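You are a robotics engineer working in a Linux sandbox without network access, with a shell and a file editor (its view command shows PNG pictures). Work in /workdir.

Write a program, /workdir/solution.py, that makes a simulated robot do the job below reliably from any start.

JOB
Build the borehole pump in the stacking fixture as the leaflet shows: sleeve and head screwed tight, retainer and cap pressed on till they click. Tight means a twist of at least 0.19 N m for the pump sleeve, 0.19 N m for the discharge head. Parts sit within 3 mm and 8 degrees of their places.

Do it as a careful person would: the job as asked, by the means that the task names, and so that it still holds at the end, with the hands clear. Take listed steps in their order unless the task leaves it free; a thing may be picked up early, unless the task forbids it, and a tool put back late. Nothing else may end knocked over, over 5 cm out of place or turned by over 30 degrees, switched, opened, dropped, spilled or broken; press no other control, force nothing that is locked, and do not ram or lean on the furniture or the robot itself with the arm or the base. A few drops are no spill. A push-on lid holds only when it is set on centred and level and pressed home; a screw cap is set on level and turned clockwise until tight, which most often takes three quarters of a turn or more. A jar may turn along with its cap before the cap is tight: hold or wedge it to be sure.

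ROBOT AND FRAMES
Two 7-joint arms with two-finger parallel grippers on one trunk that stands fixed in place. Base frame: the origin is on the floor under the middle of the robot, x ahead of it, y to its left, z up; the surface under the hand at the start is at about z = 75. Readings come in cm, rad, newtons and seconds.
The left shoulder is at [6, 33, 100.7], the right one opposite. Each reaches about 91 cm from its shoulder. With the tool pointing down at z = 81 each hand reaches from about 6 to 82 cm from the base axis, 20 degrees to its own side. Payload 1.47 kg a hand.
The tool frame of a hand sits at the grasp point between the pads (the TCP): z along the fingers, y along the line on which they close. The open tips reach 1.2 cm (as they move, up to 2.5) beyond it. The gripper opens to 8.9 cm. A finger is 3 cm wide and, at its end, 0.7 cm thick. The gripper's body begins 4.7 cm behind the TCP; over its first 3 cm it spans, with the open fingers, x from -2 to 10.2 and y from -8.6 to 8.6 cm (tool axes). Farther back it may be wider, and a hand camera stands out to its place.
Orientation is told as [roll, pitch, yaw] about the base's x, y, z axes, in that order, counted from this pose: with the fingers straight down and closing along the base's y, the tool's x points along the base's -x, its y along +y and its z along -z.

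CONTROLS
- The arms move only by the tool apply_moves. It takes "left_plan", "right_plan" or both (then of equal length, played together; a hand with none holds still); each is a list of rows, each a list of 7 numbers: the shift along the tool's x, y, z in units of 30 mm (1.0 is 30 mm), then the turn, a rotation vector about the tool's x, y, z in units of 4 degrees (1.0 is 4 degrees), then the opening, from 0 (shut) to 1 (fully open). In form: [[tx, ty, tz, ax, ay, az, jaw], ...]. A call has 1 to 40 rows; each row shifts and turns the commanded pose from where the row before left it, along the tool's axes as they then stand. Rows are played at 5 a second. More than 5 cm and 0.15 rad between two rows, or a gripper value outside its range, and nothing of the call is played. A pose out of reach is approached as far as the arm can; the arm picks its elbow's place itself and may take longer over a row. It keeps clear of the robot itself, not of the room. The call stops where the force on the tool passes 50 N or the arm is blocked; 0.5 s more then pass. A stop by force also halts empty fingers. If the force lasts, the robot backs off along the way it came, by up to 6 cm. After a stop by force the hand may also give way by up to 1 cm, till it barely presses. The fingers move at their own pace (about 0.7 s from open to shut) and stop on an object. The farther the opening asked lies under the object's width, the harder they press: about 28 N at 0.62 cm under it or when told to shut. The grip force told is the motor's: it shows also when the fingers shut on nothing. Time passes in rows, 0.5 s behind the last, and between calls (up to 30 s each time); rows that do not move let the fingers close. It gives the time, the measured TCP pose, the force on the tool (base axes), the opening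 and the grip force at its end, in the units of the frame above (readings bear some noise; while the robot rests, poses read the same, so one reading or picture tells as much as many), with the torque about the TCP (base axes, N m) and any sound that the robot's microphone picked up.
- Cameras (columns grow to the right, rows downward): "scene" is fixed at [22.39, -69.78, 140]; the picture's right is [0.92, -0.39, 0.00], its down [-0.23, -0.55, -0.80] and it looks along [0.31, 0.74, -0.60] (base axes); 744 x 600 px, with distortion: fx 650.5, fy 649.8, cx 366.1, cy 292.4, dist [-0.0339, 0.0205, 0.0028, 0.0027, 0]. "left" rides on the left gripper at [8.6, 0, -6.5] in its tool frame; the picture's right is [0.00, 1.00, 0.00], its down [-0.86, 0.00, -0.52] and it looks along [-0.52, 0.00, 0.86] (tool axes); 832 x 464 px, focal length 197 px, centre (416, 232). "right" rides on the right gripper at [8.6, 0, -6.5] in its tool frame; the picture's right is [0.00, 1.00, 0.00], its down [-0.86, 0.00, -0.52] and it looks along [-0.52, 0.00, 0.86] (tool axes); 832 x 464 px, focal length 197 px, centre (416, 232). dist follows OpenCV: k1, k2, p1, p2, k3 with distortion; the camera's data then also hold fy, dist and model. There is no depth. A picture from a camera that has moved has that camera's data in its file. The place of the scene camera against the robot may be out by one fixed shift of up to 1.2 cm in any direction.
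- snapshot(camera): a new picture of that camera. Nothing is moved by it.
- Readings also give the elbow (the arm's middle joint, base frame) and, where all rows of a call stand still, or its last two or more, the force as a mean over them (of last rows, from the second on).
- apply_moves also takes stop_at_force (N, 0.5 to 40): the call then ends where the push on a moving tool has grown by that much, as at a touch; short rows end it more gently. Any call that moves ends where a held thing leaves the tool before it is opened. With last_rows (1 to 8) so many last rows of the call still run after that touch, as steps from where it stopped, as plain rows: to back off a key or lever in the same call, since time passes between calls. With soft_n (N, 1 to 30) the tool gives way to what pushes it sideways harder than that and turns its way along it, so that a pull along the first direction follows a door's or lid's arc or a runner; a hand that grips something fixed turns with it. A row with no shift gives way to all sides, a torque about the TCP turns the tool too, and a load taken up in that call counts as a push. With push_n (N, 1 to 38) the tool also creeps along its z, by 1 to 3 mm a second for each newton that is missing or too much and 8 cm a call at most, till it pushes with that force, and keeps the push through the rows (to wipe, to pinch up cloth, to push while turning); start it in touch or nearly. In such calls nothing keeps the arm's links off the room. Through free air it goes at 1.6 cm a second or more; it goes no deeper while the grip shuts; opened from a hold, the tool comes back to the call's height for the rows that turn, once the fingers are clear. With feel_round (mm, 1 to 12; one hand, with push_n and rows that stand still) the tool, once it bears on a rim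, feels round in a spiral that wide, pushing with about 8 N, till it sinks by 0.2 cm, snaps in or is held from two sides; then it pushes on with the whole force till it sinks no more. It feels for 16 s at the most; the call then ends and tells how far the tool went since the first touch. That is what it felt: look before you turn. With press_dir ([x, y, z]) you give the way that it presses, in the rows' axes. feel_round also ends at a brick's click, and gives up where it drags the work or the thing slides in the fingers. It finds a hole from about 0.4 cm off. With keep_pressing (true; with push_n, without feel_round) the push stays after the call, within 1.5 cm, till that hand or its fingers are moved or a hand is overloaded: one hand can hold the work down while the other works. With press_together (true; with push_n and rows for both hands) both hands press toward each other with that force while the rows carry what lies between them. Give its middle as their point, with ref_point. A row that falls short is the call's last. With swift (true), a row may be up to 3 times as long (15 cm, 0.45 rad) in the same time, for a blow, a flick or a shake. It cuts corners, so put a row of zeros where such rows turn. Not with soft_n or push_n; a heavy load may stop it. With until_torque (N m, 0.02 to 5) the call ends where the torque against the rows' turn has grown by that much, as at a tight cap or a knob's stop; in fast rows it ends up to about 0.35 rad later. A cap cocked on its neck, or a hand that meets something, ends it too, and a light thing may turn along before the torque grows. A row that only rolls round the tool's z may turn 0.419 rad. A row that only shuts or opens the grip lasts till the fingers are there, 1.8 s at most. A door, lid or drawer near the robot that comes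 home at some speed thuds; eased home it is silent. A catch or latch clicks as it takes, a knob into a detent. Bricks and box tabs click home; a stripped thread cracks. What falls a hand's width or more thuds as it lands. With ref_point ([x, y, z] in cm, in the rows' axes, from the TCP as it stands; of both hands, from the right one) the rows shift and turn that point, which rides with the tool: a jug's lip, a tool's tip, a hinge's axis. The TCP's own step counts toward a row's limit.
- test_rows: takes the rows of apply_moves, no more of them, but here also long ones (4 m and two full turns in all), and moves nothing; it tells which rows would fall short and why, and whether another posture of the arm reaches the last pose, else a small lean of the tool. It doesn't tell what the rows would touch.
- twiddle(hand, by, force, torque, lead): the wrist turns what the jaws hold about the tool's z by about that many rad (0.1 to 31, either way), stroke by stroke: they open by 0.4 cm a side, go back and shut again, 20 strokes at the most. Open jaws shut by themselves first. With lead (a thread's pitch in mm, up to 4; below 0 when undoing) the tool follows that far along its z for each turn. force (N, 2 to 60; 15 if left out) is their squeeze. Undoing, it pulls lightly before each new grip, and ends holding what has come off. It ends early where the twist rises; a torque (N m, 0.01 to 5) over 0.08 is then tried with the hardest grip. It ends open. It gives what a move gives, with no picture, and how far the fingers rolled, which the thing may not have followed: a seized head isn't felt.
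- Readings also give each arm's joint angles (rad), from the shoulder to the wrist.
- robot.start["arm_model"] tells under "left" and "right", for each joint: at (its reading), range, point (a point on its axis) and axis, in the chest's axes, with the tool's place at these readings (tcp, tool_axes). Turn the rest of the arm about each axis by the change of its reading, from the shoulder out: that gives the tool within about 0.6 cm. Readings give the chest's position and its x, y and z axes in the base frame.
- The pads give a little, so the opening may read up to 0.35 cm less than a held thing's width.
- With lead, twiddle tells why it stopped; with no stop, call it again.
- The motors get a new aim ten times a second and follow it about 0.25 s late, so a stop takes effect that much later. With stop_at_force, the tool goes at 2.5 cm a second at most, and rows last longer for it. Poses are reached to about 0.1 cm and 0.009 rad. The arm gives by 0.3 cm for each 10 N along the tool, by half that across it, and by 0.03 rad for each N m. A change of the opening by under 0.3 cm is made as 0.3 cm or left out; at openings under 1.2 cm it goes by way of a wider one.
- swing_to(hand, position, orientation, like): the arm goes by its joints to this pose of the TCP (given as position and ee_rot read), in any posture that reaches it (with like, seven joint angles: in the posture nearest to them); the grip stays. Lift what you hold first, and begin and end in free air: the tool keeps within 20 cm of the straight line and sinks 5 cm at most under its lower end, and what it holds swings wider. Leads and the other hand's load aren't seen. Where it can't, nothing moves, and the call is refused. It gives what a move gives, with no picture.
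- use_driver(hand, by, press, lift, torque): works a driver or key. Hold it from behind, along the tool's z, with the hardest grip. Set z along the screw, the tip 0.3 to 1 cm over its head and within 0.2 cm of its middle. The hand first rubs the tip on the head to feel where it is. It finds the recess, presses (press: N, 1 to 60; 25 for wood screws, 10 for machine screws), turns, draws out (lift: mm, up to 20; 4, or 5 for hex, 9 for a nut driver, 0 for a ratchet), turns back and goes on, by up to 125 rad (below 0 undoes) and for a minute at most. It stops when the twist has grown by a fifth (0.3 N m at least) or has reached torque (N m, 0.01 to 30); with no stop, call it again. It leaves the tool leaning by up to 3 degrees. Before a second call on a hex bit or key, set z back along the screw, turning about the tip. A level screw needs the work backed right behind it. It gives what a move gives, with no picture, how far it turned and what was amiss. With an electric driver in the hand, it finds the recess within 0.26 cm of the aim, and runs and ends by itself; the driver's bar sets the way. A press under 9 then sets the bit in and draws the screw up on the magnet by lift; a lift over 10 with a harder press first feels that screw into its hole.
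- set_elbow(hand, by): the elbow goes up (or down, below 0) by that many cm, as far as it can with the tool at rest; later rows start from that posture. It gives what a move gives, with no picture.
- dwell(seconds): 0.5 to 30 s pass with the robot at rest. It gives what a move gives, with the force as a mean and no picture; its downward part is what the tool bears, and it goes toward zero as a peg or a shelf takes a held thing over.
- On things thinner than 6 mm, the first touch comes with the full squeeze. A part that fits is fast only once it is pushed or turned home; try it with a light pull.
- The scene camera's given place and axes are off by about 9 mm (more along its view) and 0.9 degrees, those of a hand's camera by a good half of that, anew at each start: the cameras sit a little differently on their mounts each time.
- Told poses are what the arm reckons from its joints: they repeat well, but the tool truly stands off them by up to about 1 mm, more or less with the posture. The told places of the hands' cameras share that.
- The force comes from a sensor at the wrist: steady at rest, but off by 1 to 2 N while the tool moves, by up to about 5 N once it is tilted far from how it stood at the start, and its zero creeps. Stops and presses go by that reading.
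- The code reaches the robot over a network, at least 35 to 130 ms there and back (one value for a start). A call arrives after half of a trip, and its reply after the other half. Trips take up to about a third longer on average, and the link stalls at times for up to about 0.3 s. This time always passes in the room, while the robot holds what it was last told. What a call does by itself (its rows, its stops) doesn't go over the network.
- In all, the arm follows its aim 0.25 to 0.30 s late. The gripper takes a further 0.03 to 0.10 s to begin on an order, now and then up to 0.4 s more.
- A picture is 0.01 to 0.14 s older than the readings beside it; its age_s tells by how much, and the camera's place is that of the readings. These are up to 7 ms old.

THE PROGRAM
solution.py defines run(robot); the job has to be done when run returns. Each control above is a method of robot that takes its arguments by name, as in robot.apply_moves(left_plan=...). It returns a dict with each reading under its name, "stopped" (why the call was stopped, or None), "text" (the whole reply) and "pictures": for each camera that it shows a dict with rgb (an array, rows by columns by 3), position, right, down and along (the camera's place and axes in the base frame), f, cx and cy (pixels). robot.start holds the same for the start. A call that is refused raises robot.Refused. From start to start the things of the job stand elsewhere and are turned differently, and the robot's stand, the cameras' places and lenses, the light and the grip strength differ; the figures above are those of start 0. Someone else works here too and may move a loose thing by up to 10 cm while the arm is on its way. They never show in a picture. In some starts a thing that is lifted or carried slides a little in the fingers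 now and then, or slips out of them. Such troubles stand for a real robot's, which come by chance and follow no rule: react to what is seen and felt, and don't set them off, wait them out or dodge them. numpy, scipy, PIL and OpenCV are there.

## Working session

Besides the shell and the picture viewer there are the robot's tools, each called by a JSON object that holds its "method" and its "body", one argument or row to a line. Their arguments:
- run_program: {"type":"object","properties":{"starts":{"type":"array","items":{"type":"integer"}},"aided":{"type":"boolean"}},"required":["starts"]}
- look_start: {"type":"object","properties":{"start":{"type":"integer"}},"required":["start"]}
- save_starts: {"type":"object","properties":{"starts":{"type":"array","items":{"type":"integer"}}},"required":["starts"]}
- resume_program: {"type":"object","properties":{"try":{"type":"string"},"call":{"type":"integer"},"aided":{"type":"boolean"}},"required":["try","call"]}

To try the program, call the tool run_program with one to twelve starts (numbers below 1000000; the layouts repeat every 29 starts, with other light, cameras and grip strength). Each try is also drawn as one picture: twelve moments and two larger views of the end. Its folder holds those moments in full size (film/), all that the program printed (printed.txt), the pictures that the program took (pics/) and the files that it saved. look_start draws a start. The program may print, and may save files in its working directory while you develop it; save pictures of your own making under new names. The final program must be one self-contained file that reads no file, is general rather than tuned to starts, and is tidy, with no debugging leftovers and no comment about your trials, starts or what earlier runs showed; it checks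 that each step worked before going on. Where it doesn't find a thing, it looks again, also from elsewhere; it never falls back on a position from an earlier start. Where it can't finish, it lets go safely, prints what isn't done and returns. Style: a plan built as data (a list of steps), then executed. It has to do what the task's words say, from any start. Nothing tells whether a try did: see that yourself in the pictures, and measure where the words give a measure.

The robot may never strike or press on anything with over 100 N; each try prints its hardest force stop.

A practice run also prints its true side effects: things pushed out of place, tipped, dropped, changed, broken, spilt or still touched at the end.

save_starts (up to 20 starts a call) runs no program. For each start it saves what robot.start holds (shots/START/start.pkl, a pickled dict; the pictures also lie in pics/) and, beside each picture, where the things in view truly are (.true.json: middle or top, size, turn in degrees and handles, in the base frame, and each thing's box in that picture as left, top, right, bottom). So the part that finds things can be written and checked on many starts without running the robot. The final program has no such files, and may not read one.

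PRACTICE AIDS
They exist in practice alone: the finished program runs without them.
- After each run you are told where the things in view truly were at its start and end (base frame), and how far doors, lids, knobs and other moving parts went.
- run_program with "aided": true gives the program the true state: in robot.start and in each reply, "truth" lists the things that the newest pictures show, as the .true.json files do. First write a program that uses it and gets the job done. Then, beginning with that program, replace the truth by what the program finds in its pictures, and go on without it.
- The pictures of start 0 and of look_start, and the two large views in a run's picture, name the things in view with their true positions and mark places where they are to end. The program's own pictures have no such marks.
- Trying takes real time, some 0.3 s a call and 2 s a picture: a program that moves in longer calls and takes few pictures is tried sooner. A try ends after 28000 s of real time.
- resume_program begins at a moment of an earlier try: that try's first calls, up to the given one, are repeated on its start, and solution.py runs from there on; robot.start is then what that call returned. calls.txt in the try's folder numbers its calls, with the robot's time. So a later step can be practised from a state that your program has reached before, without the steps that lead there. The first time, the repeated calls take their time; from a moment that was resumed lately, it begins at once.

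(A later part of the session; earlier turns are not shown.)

```bash
cd /workdir && cat src/f_motion.py src/g_bench.py
```

```text
# ---------------------------------------------------------------- arms and clearance

class Trouble(Exception):
    """A step cannot be finished."""


class Setback(Exception):
    """Something did not go as planned; the step can be tried again."""


def attitude(yaw, lean=0.0):
    """Tool axes: pointing down, leant toward the camera's side by lean, then turned about the vertical."""
    return turn(yaw * UP) @ turn([0, -lean, 0]) @ TOOL_DOWN


def yaw_of(rot):
    return float(np.arctan2(-rot[0, 1], rot[1, 1]))


class Chain:
    """The kinematics of one arm."""

    def __init__(self, start, name):
        model = start["arm_model"][name]
        axes, origin = np.array(start["chest axes"]), np.array(start["chest position"])
        self.zero, self.range = np.array(model["at"]), np.array(model["range"])
        self.points, self.axes = np.array(model["point"]) @ axes + origin, np.array(model["axis"]) @ axes
        self.axes /= np.linalg.norm(self.axes, axis=1, keepdims=True)
        self.tcp = np.array(model["tcp"]) @ axes + origin
        self.rot = Rotation.from_matrix((np.array(model["tool_axes"]) @ axes).T).as_matrix()
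        self.side = 1 if name == "left" else -1

    def forward(self, joints):
        rot, shift, points, axes = np.eye(3), np.zeros(3), [], []
        for point, axis, angle in zip(self.points, self.axes, joints - self.zero):
            points.append(rot @ point + shift)
            axes.append(rot @ axis)
            step = turn(axis * angle)
            shift, rot = shift + rot @ (point - step @ point), rot @ step
        return rot @ self.tcp + shift, rot @ self.rot, np.array(points), np.array(axes)

    def bearing(self, pos):
        return float(np.arctan2(*(pos - self.points[0])[1::-1]))

    def twist(self, pos, rot):
        """The tool's yaw against the arm's bearing, from 0 to 2 pi; the wrist cannot pass through 0."""
        return (yaw_of(rot) - self.bearing(pos)) % (2 * np.pi)

    def solve(self, pos, rot, ease=0.2):
        """Joint angles for a pose, with the elbow up, or None where the pose is not well within reach."""
        joints = np.array([-self.side * self.bearing(pos), 0.1, 0, 1.8, 0, 1.2,
                           self.side * (self.twist(pos, rot) - np.pi)])
        for _ in range(40):
            at, at_rot, points, axes = self.forward(joints)
            error = np.r_[(pos - at) / 30, cv2.Rodrigues(rot @ at_rot.T)[0].ravel()]
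            if np.abs(error).max() < 2e-3:
                margins = np.minimum(joints - self.range[:, 0], self.range[:, 1] - joints)
                return joints if margins.min() > ease and joints[3] > 2.5 * ease else None
            jacobian = np.vstack([np.cross(axes, at - points).T / 30, axes.T]) * [1, 1, 0.5, 1, 1, 1, 1]
            step = jacobian.T @ np.linalg.solve(jacobian @ jacobian.T + 2e-3 * np.eye(6), error)
            joints = joints + step * [1, 1, 0.5, 1, 1, 1, 1] * min(1, 0.4 / np.abs(step).max())
        return None


HAND_BODY = np.array([((-2.4, -5.2, -7.5), (2.4, 5.2, -4.65)), ((-3.1, -5.2, -11), (3.1, 5.2, -7.5)),
                      ((-3.8, -5.2, -15), (3.8, 5.2, -11)), ((-5.8, -2.6, -11.7), (-3, 2.6, -7.5)),
                      ((7.2, -1.5, -8.8), (10.2, 1.5, -4.9)), ((3, -0.8, -12.6), (8, 0.8, -7.5)),
                      ((-4.5, -4.5, -21), (4.5, 4.5, -15)), ((-7, -7, -31), (7, 7, -21))])


def hand_boxes(gap):
    """The fingers, gripper, camera and wrist as boxes (low corner, high corner) in the tool's frame."""
    half, tip = gap / 2, tip_reach(gap)
    boxes = list(HAND_BODY)
    for low, high in (((-1.5, half, tip - 3.9), (1.5, half + 0.75, tip)),
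                      ((-1.0, half, tip - 3.9), (1.0, half + 1.4, tip - 0.9)),
                      ((-1.4, max(half - 1.2, 0.9), tip - 5.7), (1.4, half + 2.6, tip - 3.9)),
                      ((-1.0, 0.9, -8.5), (1.0, min(half + 5.0, 8.6), tip - 5.7))):
        boxes += [(low, high), ((low[0], -high[1], low[2]), (high[0], -low[1], high[2]))]
    return np.array(boxes)


def box_distances(points, boxes):
    """Signed distance from each point to the nearest box."""
    beyond = np.maximum(boxes[:, None, 0] - points, points - boxes[:, None, 1])
    return (np.linalg.norm(np.maximum(beyond, 0), axis=-1) + np.minimum(beyond.max(-1), 0)).min(0)


def clearance(pos, rot, boxes, obstacles):
    """The least distance between boxes that ride with the tool and the obstacle points."""
    local = (obstacles - pos) @ rot
    near = local[np.all((local > boxes[:, 0].min(0) - 4) & (local < boxes[:, 1].max(0) + 4), axis=1)]
    return min(4.0, float(box_distances(near, boxes).min())) if len(near) else 4.0


def lowest(pos, rot, boxes):
    return float(pos[2] + np.minimum(boxes[:, 0] * rot[2], boxes[:, 1] * rot[2]).sum(1).min())


class Hand:
    """One arm with its gripper and camera. pos and rot are the commanded pose, at and at_rot the measured one."""

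    def __init__(self, robot, name):
        self.robot, self.name, self.chain = robot, name, Chain(robot.start, name)
        self.mount = np.zeros(6)
        self.load = None    # the part in the fingers, with its pose in the tool's frame
        self.load_gap = 0   # the fingers' gap on that part
        self.lost = None    # a part that has slipped out, where it was last
        self.note(robot.start)
        self.pos, self.rot, self.opening = self.at, self.at_rot, FULL_GAP

    def note(self, reply):
        self.reply = reply
        self.at = np.array(reply[self.name + "_position"], float)
        self.at_rot = Rotation.from_euler("xyz", reply[self.name + "_ee_rot"]).as_matrix() @ TOOL_DOWN
        self.gap, self.joints = reply[self.name + "_finger_gap"], np.array(reply[self.name + "_joint angles"])
        self.force = np.array(reply.get(self.name + "_mean force") or reply[self.name + "_force"], float)
        return reply

    def rest_here(self):
        self.pos, self.rot = self.at, self.at_rot

    def view_of(self, reply):
        return View(reply["pictures"][self.name], self.at, self.at_rot, self.gap, self.mount)

    def held(self):
        """The part in the fingers, where it now is."""
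        return Part(self.load.kind, self.at + self.at_rot @ self.load.pos, self.at_rot @ self.load.rot)

    def hold(self, part):
        self.load = Part(part.kind, (part.pos - self.at) @ self.at_rot, self.at_rot.T @ part.rot)

    def boxes(self):
        boxes = hand_boxes(max(self.gap, self.opening))
        return boxes if self.load is None else np.vstack([boxes, self.load.boxes()])

    def play(self, poses, **options):
        """Plays one row for each pose. Returns why the robot stopped, or None."""
        for first in range(0, len(poses), 40):
            stations = [(self.pos, self.rot)] + poses[first:first + 40]
            rows = [[*((p1 - p0) @ r0 / 3.0), *(np.degrees(rotvec_of(r0.T @ r1)) / 4), self.opening / FULL_GAP]
                    for (p0, r0), (p1, r1) in zip(stations, stations[1:])]
            reply = self.note(self.robot.apply_moves(**{self.name + "_plan": np.array(rows).tolist()}, **options))
            self.pos, self.rot = stations[-1]
            stopped = reply["stopped"] or ("it fell short" if np.linalg.norm(self.at - self.pos) > 1.0 else None)
            if stopped and "on the row's line" in reply["text"]:
                self.pos, self.rot = self.nearest(stations)
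            elif stopped:
                self.rest_here()
            if np.linalg.norm(self.at - self.pos) > 0.4 or np.linalg.norm(rotvec_of(self.at_rot.T @ self.rot)) > 0.025:
                self.rest_here()
            if self.load is not None:
                self.feel_load(stopped or "")
            if stopped:
                return stopped
        return None

    def feel_load(self, stopped):
        """Notes from the fingers whether the load has slipped out, or down to its narrower end."""
        size = KINDS[self.load.kind]
        if "left the tool" in stopped or self.gap < 0.7 * self.load_gap:
            self.lost, self.load = self.held(), None
            raise Setback("the %s slipped out of the fingers" % self.lost.kind)
        if self.gap < 0.9 * self.load_gap:
            self.load.pos = self.load.world(-max(size.height - size.low - 1.0, 0) * UP)
            self.load_gap = self.gap
            raise Setback("the %s slid down in the fingers" % self.load.kind)

    def nearest(self, stations):
        """The pose on a way that is nearest to where the tool stands."""
        poses = []
        for (p0, _), (p1, r1) in zip(stations, stations[1:]):
            share = np.clip((self.at - p0) @ (p1 - p0) / max((p1 - p0) @ (p1 - p0), 1e-9), 0, 1)
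            poses.append((p0 + share * (p1 - p0), r1))
        return min(poses, key=lambda pose: np.linalg.norm(pose[0] - self.at))

    def line(self, start, end, step=4.0):
        """Poses along a straight way, turning the way round that the wrist allows."""
        (p0, r0), (p1, r1) = start, end
        yaw0, yaw1 = yaw_of(r0), yaw_of(r1)
        swing = self.chain.twist(p1, r1) - self.chain.twist(p0, r0) + self.chain.bearing(p1) - self.chain.bearing(p0)
        if abs(swing) > 6.0 and np.linalg.norm(p1 - p0) < 6:
            swing = wrap(swing)
        rest = turn(-yaw0 * UP) @ r0
        tilt = rotvec_of(turn(-yaw1 * UP) @ r1 @ rest.T)
        count = int(max(np.linalg.norm(p1 - p0) / step, np.hypot(swing, np.linalg.norm(tilt)) / 0.14)) + 1
        return [(p0 + s * (p1 - p0), turn((yaw0 + s * swing) * UP) @ turn(s * tilt) @ rest)
                for s in np.linspace(0, 1, count + 1)[1:]]

    def path(self, goals, step=4.0):
        stations = [(self.pos, self.rot)] + list(goals)
        return [pose for a, b in zip(stations, stations[1:]) for pose in self.line(a, b, step)]

    def move(self, pos, rot=None, step=4.0, rest=0, **options):
        goal = (np.asarray(pos, float), self.rot if rot is None else rot)
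        return self.play(self.path([goal], step) + [goal] * rest, **options)

    def grip(self, opening):
        self.opening = float(np.clip(opening, 0, FULL_GAP))
        return self.play([(self.pos, self.rot)] * 2)

    def unwind(self):
        """Rolls the wrist away from the end of its range."""
        way = self.chain.side * np.sign(self.joints[6])
        self.play([(self.pos, self.rot @ turn([0, 0, way * angle])) for angle in (0.3, 0.6, 0.9)])

    def raise_elbow(self):
        """Brings the arm back to its plain posture, if it has strayed from it."""
        joints = self.chain.solve(self.pos, self.rot)
        if joints is None or abs(self.joints[2] - joints[2]) < 0.5:
            return
        try:
            self.note(self.robot.swing_to(hand=self.name, position=self.pos.tolist(), like=joints.tolist(),
                                          orientation=Rotation.from_matrix(self.rot @ TOOL_DOWN).as_euler("xyz").tolist()))
        except self.robot.Refused:
            return
        self.rest_here()

    def reaches(self, pos, rot, obstacles):
        """Whether the arm reaches a pose with its wrist at ease and its forearm clear."""
        joints = self.chain.solve(pos, rot) if abs(self.chain.twist(pos, rot) - np.pi) < 2.5 else None
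        if joints is None or joints[5] < 0.3 or joints[3] > 2.85:
            return False
        elbow, wrist = self.chain.forward(joints)[2][[3, 5]]
        shares = np.clip((obstacles - elbow) @ (wrist - elbow) / np.sum((wrist - elbow) ** 2), 0, 1)
        return np.linalg.norm(obstacles - elbow - np.outer(shares, wrist - elbow), axis=1).min() > 8.0

    def ceiling(self, pos, rot):
        """How high the tool can rise straight up from a pose."""
        height = pos[2]
        while height < BENCH_Z + 38 and self.chain.solve(np.r_[pos[:2], height + 4], rot) is not None:
            height += 2.5
        return height

    def route(self, pos, rot, obstacles, hubs):
        """Stations of a free way to a pose: up, across and down, if need be by way of a hub."""
        boxes, ends = self.boxes(), [(self.pos, self.rot), (pos, rot)]
        tops = [self.ceiling(*end) for end in ends]
        detours = [[]] + [[(hub, r) for r in rots] for rots in ([rot], [self.rot], [self.rot, rot]) for hub in hubs]
        best, best_margin = None, -np.inf
        for vias in detours:
            for height in np.arange(min(self.pos[2], pos[2]), BENCH_Z + 39, 2.5):
                first, last = [(np.r_[p[:2], np.clip(height, p[2], top)], r) for (p, r), top in zip(ends, tops)]
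                stations = [first] + [(np.r_[p[:2], height], r) for p, r in vias] + [last]
                way = [first] + [pose for a, b in zip(stations, stations[1:]) for pose in self.line(a, b, 2.0)]
                margin = 4.0
                for p, r in way:
                    if margin > best_margin:
                        margin = min(margin, clearance(p, r, boxes, obstacles), lowest(p, r, boxes) - BENCH_Z - 4)
                if margin > best_margin and all(self.chain.solve(*pose, 0.1) is not None for pose in way[2:-1:3]):
                    best, best_margin = stations + ends[1:], margin
                if best_margin > 1.5:
                    return best
        if best_margin < 0.3:
            raise Trouble("there is no free way for the %s hand" % self.name)
        return best


# ---------------------------------------------------------------- what is known of the bench

class Bench:
    """The leaflet, the fixture with what is built in it, and the loose parts."""

    def __init__(self, leaflet, fixture):
        self.leaflet, self.fixture = leaflet, fixture
        self.loose, self.built, self.block = [], [], None
        self.sleeve_proved = False    # whether it is known which end of the sleeve is its top
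        sheet = box_corners(np.linspace(-LEAFLET_WIDTH / 2, LEAFLET_WIDTH / 2, 36), np.linspace(0, LEAFLET_SLANT, 26), [0])
        face = leaflet.points(sheet[:, 0], sheet[:, 1])
        prop = face + np.outer(19 * (1 - sheet[:, 1] / LEAFLET_SLANT), heading(leaflet.yaw))
        plate = fixture.world(box_corners(np.linspace(-5.5, 5.5, 12), np.linspace(-6.5, 6.5, 14), [1.0]))
        bolts = fixture.world(box_corners((-4.5, 4.5), (-5.5, 5.5), [1.5]))
        shelf = fixture.pos + box_corners(np.linspace(27, 45, 7), np.linspace(-70, 70, 48), [58])
        self.fixed = np.vstack([face, prop[::2], plate, bolts, fixture.surface(), shelf])

    def parts(self, kind):
        return [part for part in self.loose if part.kind == kind]

    def others(self, part=None):
        """The things that stand on the bench besides this part."""
        things = self.loose + [self.block] * (self.block is not None)
        return [other for other in things if part is None or np.linalg.norm(other.middle - part.middle) > 0.01]

    def surroundings(self, without=None):
        return np.vstack([self.fixed] + [part.surface() for part in self.others(without)])

    def stack(self):
        return np.vstack([self.fixture.surface()] + [part.surface() for part in self.built])

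    def obstacles(self, without=None):
        return np.vstack([self.surroundings(without), self.stack()])

    def top(self):
        return float(self.stack()[:, 2].max())

    def last(self, kind):
        return [part for part in [self.fixture] + self.built if part.kind == kind][-1]

    def blockers(self, part=None):
        return [other for other in self.built + self.others(part) if other is not part]

    def on_floor(self, spot):
        """This place at the height of the bench, or of the fixture's plate where that lies under it."""
        return np.r_[spot[:2], BENCH_Z + np.all(np.abs(spot - self.fixture.pos)[:2] < (5.5, 6.5))]

    @staticmethod
    def in_block(part):
        return part.kind == "shaft" and part.upright and abs(part.pos[2] - BENCH_Z - SHAFT_IN_BLOCK) < 0.1

    def add(self, part):
        self.loose.append(part)
        self.sleeve_proved &= part.kind != "sleeve"
        if self.in_block(part):
            self.block = Part("block", part.pos - SHAFT_IN_BLOCK * UP)

    def sight(self, part, views, spread=0.6, reach=6):
        """Fits a resting part to the views. Returns it with the share of edges borne out."""
        sway = 0.01 * self.in_block(part)
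        near = [other for other in self.built + [self.block] if other is not None]
        return fit(part, views, (spread, spread, 0, sway, sway, 0.15 * part.lying), reach, near, pivot=part.spot)

    def finder(self, views, around, span, without=None, plate=True):
        """A finder for the bench, or for a stretch around a place, to which the known things are explained."""
        low, high = self.fixture.pos - [27, 62, 0], self.fixture.pos + [34, 62, 0]
        if around is not None:
            around = np.clip(around, low, high)
            low, high = np.maximum(low, around - span), np.minimum(high, around + span)
        finder = Finder(views, low, high, [self.leaflet.corners()])
        finder.explain(*[hull for part in [self.fixture] + self.built + self.others(without) for hull in part.hulls()])
        if plate:
            finder.explain(self.fixture.world(box_corners((-5.5, 5.5), (-6.5, 6.5), (0, 1))))
        return finder

    def laid_out(self, finder, kind, count):
        """Matches of a kind of part the way it is laid out for the job, as (score, part)."""
        found = [(score, Part(kind, spot + SHAFT_IN_BLOCK * (kind == "shaft") * UP)) for spot, score in finder.find(kind, count)]
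        if kind == "sleeve":
            yaws = np.radians(np.arange(0, 180, 7.5))
            found += [(score, Part.resting(kind, spot, np.pi / 2, yaws[turned.argmax()]))
                      for spot, score, turned in finder.find_turned([sleeve_pattern(yaw) for yaw in yaws], "thing", count)]
        return found

    def fallen(self, finder, kind, count):
        """Matches of a kind of part in any pose in which it can come to rest, as (score, part)."""
        found = []
        for tilt in np.radians(KINDS[kind].rests):
            yaws = np.radians(np.arange(0, 360, 7.5 if KINDS[kind].height > 9 else 15)) if np.sin(tilt) > 0.1 else [0.0]
            patterns = [Part.resting(kind, np.zeros(3), tilt, yaw).pattern() for yaw in yaws]
            for spot, _, scores in finder.find_turned(patterns, KINDS[kind].colour, count):
                quarters = {scores[i:i + len(yaws) // 4 + 1].argmax() + i for i in range(0, len(yaws), len(yaws) // 4 + 1)}
                found += [(scores[i], Part.resting(kind, self.on_floor(spot), tilt, yaws[i]))
                          for i in quarters if scores[i] > scores.max() - 0.25]
        return found

    def judged(self, matches, views, reach):
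        """The matches fitted to the views that show them best, as (merit, part)."""
        found = []
        for score, part in matches:
            if score > 0.25:
                best = sorted(views, key=lambda view: -view.worth(part.surface()))[:2]
                part, support = self.sight(part, best, reach=reach)
                found.append((score + support, part))
        return sorted(found, key=lambda one: -one[0])

    def search(self, views, kinds, around=None, least=1.27):
        """Looks in the views for parts of these kinds, laid out as usual, and notes those that it finds."""
        wanted = list(kinds)
        for _ in range(2 * bool(views)):
            finder = self.finder(views, around, 16)
            matches = [one for kind in set(wanted) for one in self.laid_out(finder, kind, wanted.count(kind) + 2)]
            for merit, part in self.judged(matches, views, 3):
                if merit > least and part.kind in wanted and self.vacant(part):
                    wanted.remove(part.kind)
                    self.add(part)
            if len(wanted) in (0, len(kinds)):
                break

    def search_fallen(self, views, kind, least=0.95):
        """Looks in the views for a part that may lie in any pose, and notes it if it finds it."""
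        finder = self.finder(views, None, 0, plate=False)
        for merit, part in self.judged(self.fallen(finder, kind, 2), views, 3)[:1]:
            if merit > least:
                part.fallen = True
                self.add(part)

    def examine(self, part, views):
        """How a fallen part lies, from near views. Returns it with the share of edges borne out."""
        finder, blockers = self.finder(views, part.middle, 4, part, plate=False), self.blockers(part)
        trials = [trial for _, trial in self.judged(self.fallen(finder, part.kind, 1) + [(1, part)], views, 8)]
        trials = sorted(trials, key=lambda trial: -evidence(trial, views, blockers))[:3]
        leaning = [fit(trial, views, (0.3, 0.3, 0.4, 0.2, 0.2, 0.2), 6, blockers, pivot=trial.middle)[0] for trial in trials]
        best = max(trials + leaning, key=lambda trial: evidence(trial, views, blockers) - 25 * (trial in leaning))
        return self.sight(Part.resting(best.kind, best.spot, best.tilt, best.yaw), views, 0.2, 2)

    def vacant(self, part):
        """Whether no known thing is in this part's place."""
        taken = np.vstack([self.fixed[self.fixed[:, 2] < BENCH_Z + 3]] + [p.surface() for p in self.others()])
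        return np.linalg.norm(taken[:, :2] - part.middle[:2], axis=1).min() > 0.6 * part.size.radius + 0.2

    def refresh(self, view):
        """Notes which loose parts have left their places, and looks for them nearby."""
        for part in list(self.loose):
            body = self.block if self.in_block(part) else part
            pixels = view.project(body.middle + 0.8 * (body.surface() - body.middle))
            seen = view.sample(view.free_mask(4), pixels) > 0.99
            if seen.mean() > 0.6 and np.linalg.norm(part.pos - view.camera()[0]) < 45 \
                    and view.sample(view.colours["bench"], pixels)[seen].mean() > 0.7 \
                    and self.sight(part, [view], reach=3)[1] < (0.3 if part.kind == "sleeve" else 0.6):
                self.forget(part)
                self.search([view], [part.kind], part.pos)

    def forget(self, part):
        self.loose.remove(part)
        if self.in_block(part):
            self.block = None
```

```bash
cd /workdir && cat src/h_job.py
```

```text
# ---------------------------------------------------------------- the plan

@dataclass(frozen=True)
class Step:
    """One step of the leaflet. Heights are those of the part's foot over the bench."""
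    kind: str
    onto: str             # the part that it is lined up with
    entry: float          # where it first meets that part
    seat: float           # where it comes to rest
    slack: float = 0.3    # how far from its seat it may seem to stand
    finish: str = None    # "screw" or "click"
    sinks: float = 0.0    # how much farther that takes it
    key: float = 0.0      # for a hexagon: how far its flats stick out for each rad that it is turned amiss
    leans: tuple = (0.0, -0.26, -0.52, -0.75, 0.26, 0.52)


STAGE_FLOOR, STAGE_HEIGHT, SHAFT_TIP = 6.6, 2.4, 17.8
PAST_SHAFT = (-0.52, -0.65, 0.52, -0.78)    # leans that let the bare shaft pass beside the gripper
UPRIGHT_ONLY = (0.0,)
TIPPING = (0.79, 1.05, -1.05, 0.52, -1.3, 1.3, -1.57, 1.57)    # leans that stand a lying part up


def stage(number):
    seat = STAGE_FLOOR + number * STAGE_HEIGHT
    leans = PAST_SHAFT if number < 2 else Step.leans
    return [Step("impeller", "shaft", SHAFT_TIP, seat, key=0.5, leans=leans),
            Step("diffuser", "shaft", SHAFT_TIP, seat, leans=leans)]


PLAN = [
    Step("housing", "fixture", 2.2, 1.0, 0.45, key=0.7),
    Step("shaft", "housing", 6.6, 4.0, 0.9),
    *stage(0), *stage(1), *stage(2), *stage(3),
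    Step("bearing", "shaft", SHAFT_TIP, 16.2),
    Step("sleeve", "bearing", 17.5, 6.15, 0.35, "screw", 0.55, leans=UPRIGHT_ONLY),
    Step("head", "sleeve", 19.0, 17.95, 0.35, "screw", 0.45, leans=UPRIGHT_ONLY),
    Step("poppet", "head", 22.5, 19.6, 0.6),
    Step("retainer", "head", 22.9, 21.97, 0.25, "click", 0.1, leans=UPRIGHT_ONLY),
    Step("cap", "retainer", 23.65, 22.9, 0.22, "click", 0.2, leans=UPRIGHT_ONLY),
]


# ---------------------------------------------------------------- doing the job

CAMERA = np.array([8.6, 0.0, -6.5])
SIXTH = np.pi / 3
SPINS = np.radians(np.arange(0, 360, 15))


class WayIn:
    """Weighs where the way in lies, as a change of x, y and spin, from the touches that did not find it."""

    def __init__(self, around, key, centred):
        shifts = [0.0] if centred else np.arange(-0.51, 0.52, 0.03)
        spins = np.radians(np.arange(-30, 30, 2.0)) if key else [0.0]
        grid = np.stack(np.meshgrid(shifts, shifts, spins, indexing="ij"), -1)
        self.prior = (1 + (grid[..., :2] ** 2).sum(-1) / 0.14 ** 2) ** -2 / (1 + (grid[..., 2] * key / 0.03) ** 2)
        self.guesses, self.key, self.centred = grid + around, key, centred
        self.misfits, self.heights = [], []

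    def note(self, place, height):
        off = self.guesses - place
        aside = 0.0 if self.centred else np.hypot(off[..., 0], off[..., 1])
        self.misfits.append(aside + self.key * np.abs(wrap(off[..., 2], SIXTH)))
        self.heights.append(height)

    def best(self):
        """The likeliest place. On a chamfer, a touch is the deeper the nearer it is to the way in."""
        misfits, heights = np.array(self.misfits), np.reshape(self.heights, (-1, 1, 1, 1))
        agreement = 0.0
        for slope in (0, 1, 2):
            floors = heights - slope * np.minimum(misfits, 0.25)
            agreement = agreement + np.prod(1 / (1 + ((floors - floors.mean(0)) / 0.08) ** 2), 0)
        weights = self.prior * agreement * np.prod(0.03 + ramp(misfits, 0.03, 0.11), 0)
        weights = ndimage.gaussian_filter(weights, 1.0, mode="nearest")
        return self.guesses[np.unravel_index(weights.argmax(), weights.shape)]


class Job:
    def __init__(self, robot):
        self.robot = robot
        self.hands = [Hand(robot, name) for name in ("left", "right")]
        self.active = None
        self.bench = None
        self.axis = {}           # the fixture's middle as each arm reckons it
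        self.key_angle = 0.0     # heading of a flat of the hexagon that the next keyed part has to match

    # ---- moving about

    def obstacles(self, hand, without=None):
        other = self.hands[hand is self.hands[0]]
        corners = np.vstack([box_corners(*box.T) for box in hand_boxes(other.gap)])
        return np.vstack([self.bench.obstacles(without), other.at + corners @ other.at_rot.T])

    def room(self, pos, rot, boxes, obstacles):
        """The least clearance at a pose and on the way straight up from it."""
        return min(clearance(pos + rise * UP, rot, boxes, obstacles) for rise in (0, 2, 4, 7, 10))

    def travel(self, hand, pos, rot):
        front = max(self.bench.fixture.pos[0] - 12, 38.0)
        hubs = [np.array([front, y, 0]) for y in (self.bench.fixture.pos[1], pos[1], hand.pos[1])]
        stations = hand.route(pos, rot, self.obstacles(hand), hubs)
        stopped = hand.play(hand.path(stations) + stations[-1:])
        if stopped:
            raise Setback("the %s hand was stopped on its way: %s" % (hand.name, stopped))

    def park(self, hand):
        pos = np.array([max(32.0, self.bench.fixture.pos[0] - 16), hand.chain.side * 52.0, BENCH_Z + 28])
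        self.travel(hand, pos, attitude(hand.chain.bearing(pos) + np.pi))
        hand.raise_elbow()

    def use(self, hand):
        if self.active not in (None, hand):
            self.park(self.active)
        self.active = hand

    def look(self, hand):
        view, other = hand.view_of(self.robot.snapshot(camera=hand.name)), self.hands[hand is self.hands[0]]
        view.screens = [other.at + box_corners(*box.T) @ other.at_rot.T for box in hand_boxes(other.gap)]
        return view

    def vantage(self, hand, target, distance, elevation, lean, turns):
        """A free pose from which the camera has a clear sight of the target, or None."""
        obstacles, boxes = self.obstacles(hand), hand.boxes()
        for twist in turns:
            yaw = hand.chain.bearing(target) + twist
            rot, sight = attitude(yaw, lean), np.sin(elevation) * UP - np.cos(elevation) * heading(yaw)
            pos = target + distance * sight - rot @ CAMERA
            along = (obstacles - target) @ sight
            hiding = (along > 4.5) & (along < distance) & (obstacles[:, 2] > BENCH_Z + 1.5) \
                & (np.linalg.norm(np.cross(obstacles - target, sight), axis=1) < 1.5)
            if not hiding.any() and self.room(pos, rot, boxes, obstacles) > 1.0 and hand.reaches(pos, rot, obstacles):
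                return pos, rot
        return None

    # ---- finding things

    def overview(self, hand, ahead, aside):
        """A picture from high over a place of the bench, given against the fixture."""
        eye = self.bench.fixture.pos + [ahead, aside, 37.0]
        yaws = (np.pi * (1 + hand.chain.side / 2), np.pi) if abs(aside) > 15 else (np.pi, np.pi * (1 + hand.chain.side / 2))
        for rot in [attitude(yaw, lean) for lean in (-0.3, -0.55) for yaw in yaws]:
            pos = eye - rot @ CAMERA
            if hand.reaches(pos, rot, self.bench.fixed) and clearance(pos, rot, hand.boxes(), self.bench.fixed) > 2:
                self.use(hand)
                self.travel(hand, pos, rot)
                return [self.look(hand)]
        return []

    def missing(self):
        kinds = [step.kind for step in PLAN]
        for part in self.bench.built + self.bench.loose + [hand.load for hand in self.hands if hand.load]:
            kinds.remove(part.kind)
        return kinds

    def survey(self):
        """Finds the leaflet, the fixture and the parts, and the errors of the cameras' mounts."""
        views = [hand.view_of(self.robot.start) for hand in self.hands]
        leaflet, _ = find_leaflet(views)
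        spot = Finder(views, (30, -25), (80, 35), [leaflet.corners()]).find("fixture")[0][0]
        self.bench = Bench(leaflet, Part("fixture", spot))
        seen = {hand: [view] for hand, view in zip(self.hands, views)}
        for hand in self.hands:
            hand.unwind()
        self.active = self.hands[1]
        for hand in self.hands:
            for ahead, aside in ((0, 32), (-3, 8)):
                seen[hand] += self.overview(hand, ahead, hand.chain.side * aside)
            self.axis[hand] = calibrate(hand.mount, self.bench.fixture, seen[hand])[0].pos
        self.bench = Bench(leaflet, Part("fixture", np.mean(list(self.axis.values()), 0)))
        self.bench.search([view for hand in self.hands for view in seen[hand][1:]], self.missing())
        for hand in self.hands[::-1]:
            self.calibrate(hand, seen[hand][1:])

    def calibrate(self, hand, views):
        self.use(hand)
        fixture, near = Part("fixture", self.axis[hand]), np.radians([0, 15, -15, 30, -30, 45, -45])
        for twist, elevation, lean in ((np.pi, 1.3, -0.2), (1.7, 0.9, 0.0), (4.6, 0.8, 0.3)):
            for distance in (16, 20, 24, 28):
                pose = self.vantage(hand, fixture.pos + 2 * UP, distance, elevation, lean, twist + near)
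                if pose:
                    self.travel(hand, *pose)
                    views = views + [self.look(hand)]
                    break
        fixture = calibrate(hand.mount, fixture, views)[0]
        self.axis[hand], self.key_angle = fixture.pos, rotvec_of(fixture.rot)[2]

    def seek(self, kind):
        """The loose parts of a kind; where none is known, it looks for them from several places."""
        views = []
        for ahead, aside in ((-3, 8), (0, 32), (-3, -8), (0, -32), (12, -34), (12, 34), (-12, 44), (-12, -44)):
            if not self.bench.parts(kind):
                views += self.overview(self.hands[aside < 0], ahead, aside)
                self.bench.search(views[-1:], self.missing())
        if not self.bench.parts(kind):
            self.bench.search(views, [kind], least=1.0)
        if not self.bench.parts(kind):
            raise Trouble("the %s is not to be seen" % kind)
        return self.bench.parts(kind)

    # ---- choosing how to hold a part

    def pose_for(self, load, foot, spin):
        """The tool's pose that holds its load upright with the foot at a place."""
        rot = turn(spin * UP) @ load.rot.T
        return foot - rot @ load.pos, rot

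    def placing(self, hand, load, foot, rise, spins):
        """The best spin with which the hand can lower its load onto a place from this height, or None."""
        around, stack = self.bench.surroundings(), self.bench.stack()
        fingers = hand_boxes(KINDS[load.kind].width + 2)
        in_fixture = np.linalg.norm((foot - self.bench.fixture.pos)[:2]) < 2
        poses = {spin: self.pose_for(load, foot, spin) for spin in spins}
        for margin in (1.2, 0.4):
            for spin in sorted(spins, key=lambda s: abs(hand.chain.twist(*poses[s]) - np.pi)):
                pos, rot = poses[spin]
                if self.room(pos, rot, fingers, around) > margin and lowest(pos, rot, HAND_BODY) > BENCH_Z + margin \
                        and self.room(pos, rot, HAND_BODY if in_fixture else fingers, stack) > margin / 4 \
                        and all(hand.reaches(pos + up * UP, rot, around) for up in (0, rise)):
                    return spin
        return None

    def choose(self, parts, leans, serves):
        """The best hand, part, spin and lean for a grasp that serves its purpose, or None."""
        options, verdicts = [], {}
        for part in parts:
            for rank, lean in enumerate(leans):
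                for spin in SPINS if part.upright else (0.0, np.pi):
                    pos, rot = part.grasp(spin, lean)
                    if rot[2, 2] > -0.2 or lowest(pos, rot, HAND_BODY) < BENCH_Z + 1:
                        continue
                    for hand in self.hands:
                        across = max(0.0, hand.chain.side * (self.bench.fixture.pos[1] - pos[1]))
                        cost = 2 * rank + across / 6 + abs(hand.chain.twist(pos, rot) - np.pi) + (hand is not self.active)
                        options.append((cost, hand, part, spin, lean, pos, rot))
        options.sort(key=lambda option: option[0])
        obstacles = {part: self.bench.obstacles(part) for part in parts}
        for margin in (1.2, 0.6, 0.2):
            for _, hand, part, spin, lean, pos, rot in options:
                if self.room(pos, rot, hand_boxes(KINDS[part.kind].width + 2), obstacles[part]) < margin \
                        or not all(hand.reaches(pos + up * UP, rot, obstacles[part]) for up in (0, 8)):
                    continue
                if (hand, lean) not in verdicts:
                    verdicts[hand, lean] = serves(hand, Part(part.kind, (part.pos - pos) @ rot, rot.T @ part.rot))
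                if verdicts[hand, lean]:
                    return hand, part, spin, lean
        return None

    def free_spot(self, hand, load):
        """A clear place on the bench where the hand can stand its load, with the spin for it, or None."""
        middle, obstacles = self.bench.fixture.pos, self.bench.obstacles()
        spots = middle + box_corners(np.arange(-17, 6, 2.0), np.arange(-44, 45, 2.0), [0])
        low = obstacles[obstacles[:, 2] < BENCH_Z + 22][::2, :2]
        rooms = np.array([np.linalg.norm(low - spot[:2], axis=1).min() for spot in spots])
        costs = np.linalg.norm(spots - middle - [-6, hand.chain.side * 20, 0], axis=1) - 4 * np.minimum(rooms, 11)
        for index in np.argsort(costs)[:25]:
            if rooms[index] > KINDS[load.kind].radius + 2:
                spin = self.placing(hand, load, spots[index], 8, SPINS)
                if spin is not None:
                    return spots[index], spin
        return None

    # ---- picking up and setting down

    def foot_key(self, hand, part):
        """Turns the housing's frame so that x faces a flat of its foot."""
        turns = np.pi + np.radians([0, 20, -20, 40, -40, 60, -60, 80, -80, 100, -100, 120, -120])
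        pose = self.vantage(hand, part.pos + 0.6 * UP, 20, 0.52, 0.45, turns) \
            or self.vantage(hand, part.pos + 0.6 * UP, 27, 0.6, 0.35, turns)
        if pose is None:
            return 0.0
        self.travel(hand, *pose)
        view = self.look(hand)
        self.confirm(part, view)
        return foot_angle(part, [view])[0]

    def confirm(self, part, view, reach=7):
        """Sets a loose part to where this view shows it."""
        self.bench.refresh(view)
        if part not in self.bench.loose:
            raise Setback("the %s has been moved" % part.kind)
        fitted, support = self.bench.sight(part, [view], reach=reach)
        if support < 0.4:
            self.bench.loose.remove(part)
            self.bench.search([view], self.missing(), part.pos)
            raise Setback("the %s is not where it was seen" % part.kind)
        part.pos, part.rot = fitted.pos, fitted.rot

    def pick(self, hand, part, spin, lean):
        size = KINDS[part.kind]
        self.use(hand)
        key = self.foot_key(hand, part) if part.kind == "housing" else 0.0
        hand.opening = min(size.width + 2, FULL_GAP)
        pos, rot = part.grasp(spin, lean)
        clear = max(BENCH_Z + 6.5, part.surface()[:, 2].max() + 1.5)
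        rise = (clear - lowest(pos, rot, hand_boxes(size.width))) * UP
        self.travel(hand, pos + rise, rot)
        self.confirm(part, self.look(hand))
        pos, rot = part.grasp(spin, lean)
        try:
            if hand.move(pos + rise, rot) or hand.move(pos, step=0.5, rest=1, stop_at_force=8):
                raise Setback("the fingers met something on their way down to the %s" % part.kind)
            view = self.look(hand)
            self.confirm(part, view, 4)
            if part.kind == "impeller":
                key = bore_angle(part, [view])
            self.close(hand, part)
        except Setback:
            hand.grip(size.width + 2)
            hand.move(hand.pos + rise)
            raise
        if part.kind == "shaft":
            key = yaw_of(hand.at_rot) + np.pi / 2
        self.bench.loose.remove(part)
        hand.hold(part.moved(np.r_[0, 0, 0, key * part.rot[:, 2]]))
        hand.load.pos[1], hand.load_gap = 0.0, hand.gap
        hand.move(hand.pos + 3 * UP, step=1.0)

    def close(self, hand, part):
        width = KINDS[part.kind].width
        hand.grip(0)
        if part.kind == "shaft" and width + 0.06 < hand.gap < width + 0.4:
            hand.grip(width + 1)
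            hand.move(hand.pos, turn(0.35 * UP) @ hand.rot)
            hand.grip(0)
        if abs(hand.gap - width) > 0.35:
            raise Setback("the fingers did not close on the %s" % part.kind)

    def check_load(self, hand, view):
        """Takes from a view how the part sits in the fingers."""
        held, pivot = hand.held(), hand.at + hand.at_rot[:, 2]
        near = fit(held, [view], (0.12, 0.06, 0.1, 0.004, 0.02, 0.004), 3, axes=hand.at_rot, pivot=pivot)
        far = fit(held, [view], (0.5, 0.06, 0.5, 0.004, 0.15, 0.004), 14, axes=hand.at_rot, pivot=pivot)
        hand.hold(far[0] if far[1] > near[1] + 0.08 else near[0])

    def bring(self, hand, foot, spin, within=0.04):
        """Moves the held part upright to a place, till the measured pose bears that out."""
        pos, rot = self.pose_for(hand.load, foot, spin)
        hand.move(pos, rot, step=1.0, rest=1)
        for _ in range(2):
            miss = foot - hand.held().pos
            if np.linalg.norm(miss[:2]) < within:
                break
            hand.move(hand.pos + miss, rest=1)

    def lower(self, hand, stations, force=6.0):
        """Lowers the held part through (foot, step) stations till it touches. Returns the foot's height."""
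        offset, poses, start = hand.pos - hand.held().pos, [], (hand.pos, hand.rot)
        for foot, step in stations:
            if foot[2] + offset[2] < start[0][2]:
                poses += hand.line(start, (foot + offset, hand.rot), step)
                start = poses[-1]
        hand.play(poses, stop_at_force=force)
        return hand.held().pos[2] - BENCH_Z

    def let_go(self, hand, clear):
        """Opens the fingers and lifts them to a height."""
        hand.load = None
        hand.grip(hand.gap + 1.6)
        hand.move(hand.pos + max(0.5, clear - lowest(hand.pos, hand.rot, hand.boxes())) * UP, step=1.5, rest=1)

    def set_down(self, hand):
        """Stands the held part on a clear place of the bench."""
        place = self.free_spot(hand, hand.load)
        if place is None:
            raise Trouble("there is no place to stand the %s" % hand.load.kind)
        spot, spin = place
        self.travel(hand, *self.pose_for(hand.load, spot + 2.5 * UP, spin))
        self.check_load(hand, self.look(hand))
        self.bring(hand, spot + 1.0 * UP, spin)
        self.lower(hand, [(spot - 0.8 * UP, 0.12)], 5.0)
        part = Part(hand.load.kind, np.r_[hand.held().pos[:2], BENCH_Z])
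        self.let_go(hand, BENCH_Z + KINDS[part.kind].height + 1.5)
        self.bench.loose.append(part)

    def restand(self, parts):
        """Stands one of these parts upright on a clear place. Returns whether there was a way to do it."""
        options, leans = parts, Step.leans
        if not parts[0].upright:
            options, leans = [parts[0]] + [parts[0].reversed()] * (parts[0].kind == "sleeve"), TIPPING
        choice = self.choose(options, leans, lambda hand, load: self.free_spot(hand, load) is not None)
        if choice is None:
            return False
        hand, part, spin, lean = choice
        if part not in parts:
            parts[0].pos, parts[0].rot, part = part.pos, part.rot, parts[0]
        self.pick(hand, part, spin, lean)
        self.set_down(hand)
        return True

    def make_room(self):
        """Stands the sleeve up early where it lies so near the fixture that the stack would be in the way."""
        for part in self.bench.loose:
            if not part.upright and np.linalg.norm((part.middle - self.bench.fixture.pos)[:2]) < 19:
                self.restand([part])
                return

    def fetch(self, step):
        """Takes up a part so that it can go onto the stack; if need be it first stands it in a better place."""
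        foot = self.bench.fixture.pos + step.seat * UP
        rise = step.entry + 2 - step.seat
        for _ in range(3):
            parts = self.seek(step.kind)
            choice = self.choose([part for part in parts if part.upright], step.leans,
                                 lambda hand, load: self.placing(hand, load, foot, rise, SPINS) is not None)
            if choice:
                self.pick(*choice)
                return choice[0]
            if not self.restand(parts):
                break
        raise Trouble("the %s cannot be taken hold of" % step.kind)

    # ---- building

    def sight_target(self, hand, step, view):
        """Where the axis of the part that takes the held one passes the height of entry."""
        axis, built = self.axis[hand], self.bench.last(step.onto)
        if step.onto != "shaft":
            target = Part(built.kind, np.r_[axis[:2], built.pos[2]], built.rot)
            fitted, support = fit(target, [view], (0.1, 0.1, 0.05, 0, 0, 0), 4, self.bench.blockers(built) + [hand.held()])
            axis = fitted.pos if support > 0.6 else axis
        return np.r_[axis[:2], BENCH_Z + step.entry]

    def line_up(self, hand, step):
        """Brings the held part over the stack. Returns its spin and the place where it is to enter."""
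        spins = self.key_angle + SIXTH * np.arange(6) if step.key else SPINS
        spin = self.placing(hand, hand.load, self.axis[hand] + step.seat * UP, step.entry + 2 - step.seat, spins)
        if spin is None:
            self.set_down(hand)
            raise Setback("the %s cannot be brought onto the stack as it is held" % step.kind)
        pos, rot = self.pose_for(hand.load, self.axis[hand] + (step.entry + 1.6) * UP, spin)
        obstacles = self.obstacles(hand)
        asides = [pos + shift * heading(yaw_of(rot)) for shift in (3.5, 2.0)]
        self.travel(hand, next((aside for aside in asides if hand.reaches(aside, rot, obstacles)
                                and self.room(aside, rot, hand.boxes(), obstacles) > 0.8), pos), rot)
        view = self.look(hand)
        self.check_load(hand, view)
        mouth = self.sight_target(hand, step, view)
        hand.move(*self.pose_for(hand.load, mouth + 1.6 * UP, spin), step=1.5)
        self.bring(hand, mouth + 0.5 * UP, spin)
        return spin, mouth

    def insert(self, hand, step):
        """Lowers the held part onto its seat, feeling for the way in where it is held up."""
        spin, mouth = self.line_up(hand, step)
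        seat, change, way = np.r_[mouth[:2], BENCH_Z + step.seat], np.zeros(3), None
        narrow = mouth - min(2.2 if step.onto == "shaft" else 0.8, step.entry - step.seat) * UP
        stations = [(narrow, 0.14), (seat + 0.8 * UP, 0.45), (seat - (step.slack + 0.6) * UP, 0.12)]
        for _ in range(28):
            height = self.lower(hand, [(foot + np.r_[change[:2], 0], pace) for foot, pace in stations])
            if height < step.seat + step.slack:
                break
            place = np.r_[(hand.held().pos - mouth)[:2], change[2]]
            if way is None or height < min(way.heights) - 0.45:
                at_key = abs(height - step.entry + 1.6 * (step.onto == "shaft")) < 0.6
                way = WayIn(place, step.key * at_key, at_key and step.kind == "impeller")
            way.note(place, height)
            change = way.best()
            hand.move(hand.pos + 0.4 * UP)
            self.bring(hand, np.r_[mouth[:2] + change[:2], BENCH_Z + height + 0.4], spin + change[2], 0.06)
        if abs(height - step.seat) > step.slack + 0.25 * (height < step.seat):
            hand.move(hand.pos + (step.entry + 1.5 - height) * UP, step=1.0)
            raise Setback("the %s does not come to rest on its seat" % step.kind)
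        if step.kind == "shaft" or step.key:
            self.key_angle = spin + change[2]

    def screw(self, hand, step):
        """Turns the part clockwise till the twist shows it to be tight."""
        hand.load, rolled = None, 0.0
        for _ in range(3):
            reply = hand.note(self.robot.twiddle(hand=hand.name, by=24, force=20, torque=0.3, lead=2.0))
            hand.rest_here()
            rolled += abs(reply.get("fingers rolled", 0))
            if "torque asked" in (reply["stopped"] or ""):
                return
        raise Trouble("the %s does not get tight" % step.kind)

    def click(self, hand, step):
        """Presses the part home till it is heard to snap in."""
        hand.play([(hand.pos, hand.rot)] * 8, push_n=26)
        if "snap" not in hand.reply["text"]:
            print("no snap")
            hand.play([(hand.pos, hand.rot)] * 10, push_n=36)
        hand.rest_here()

    def build(self, step):
        hand = self.active
        if hand.load is not None and (hand.load.kind != step.kind or hand.load.rot[2, 2] > -0.65):
            self.set_down(hand)
        if hand.load is None:
            self.make_room()
            hand = self.fetch(step)
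        self.insert(hand, step)
        if step.finish:
            getattr(self, step.finish)(hand, step)
        part = Part(step.kind, self.bench.fixture.pos + (step.seat - step.sinks) * UP)
        self.bench.built.append(part)
        self.let_go(hand, self.bench.top() + 1.5)
        view = self.look(hand)
        fitted, support = fit(part, [view], (0.15, 0.15, 0.1, 0.01, 0.01, 0), 5, self.bench.blockers(part))

    def recover(self, hand):
        """Opens the hand after a part has slipped out, and looks where that has got to."""
        lost, hand.lost = hand.lost, None
        hand.grip(KINDS[lost.kind].width + 2)
        hand.move(hand.pos + 6 * UP, step=1.5, rest=4)
        self.bench.search([self.look(hand)], [lost.kind], lost.pos)

    def carry_out(self, step):
        for _ in range(6):
            try:
                return self.build(step)
            except Setback as setback:
                print(setback)
                if "seat" in str(setback):
                    self.fails = getattr(self, "fails", 0) + 1
                    if self.fails > 1:
                        break
                if self.active.lost is not None:
                    self.recover(self.active)
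        raise Trouble("the %s could not be fitted" % step.kind)


def run(robot):
    job = Job(robot)
    try:
        job.survey()
        for step in PLAN:
            job.carry_out(step)
        job.park(job.active)
    except Trouble as trouble:
        print("Not done:", trouble)
```

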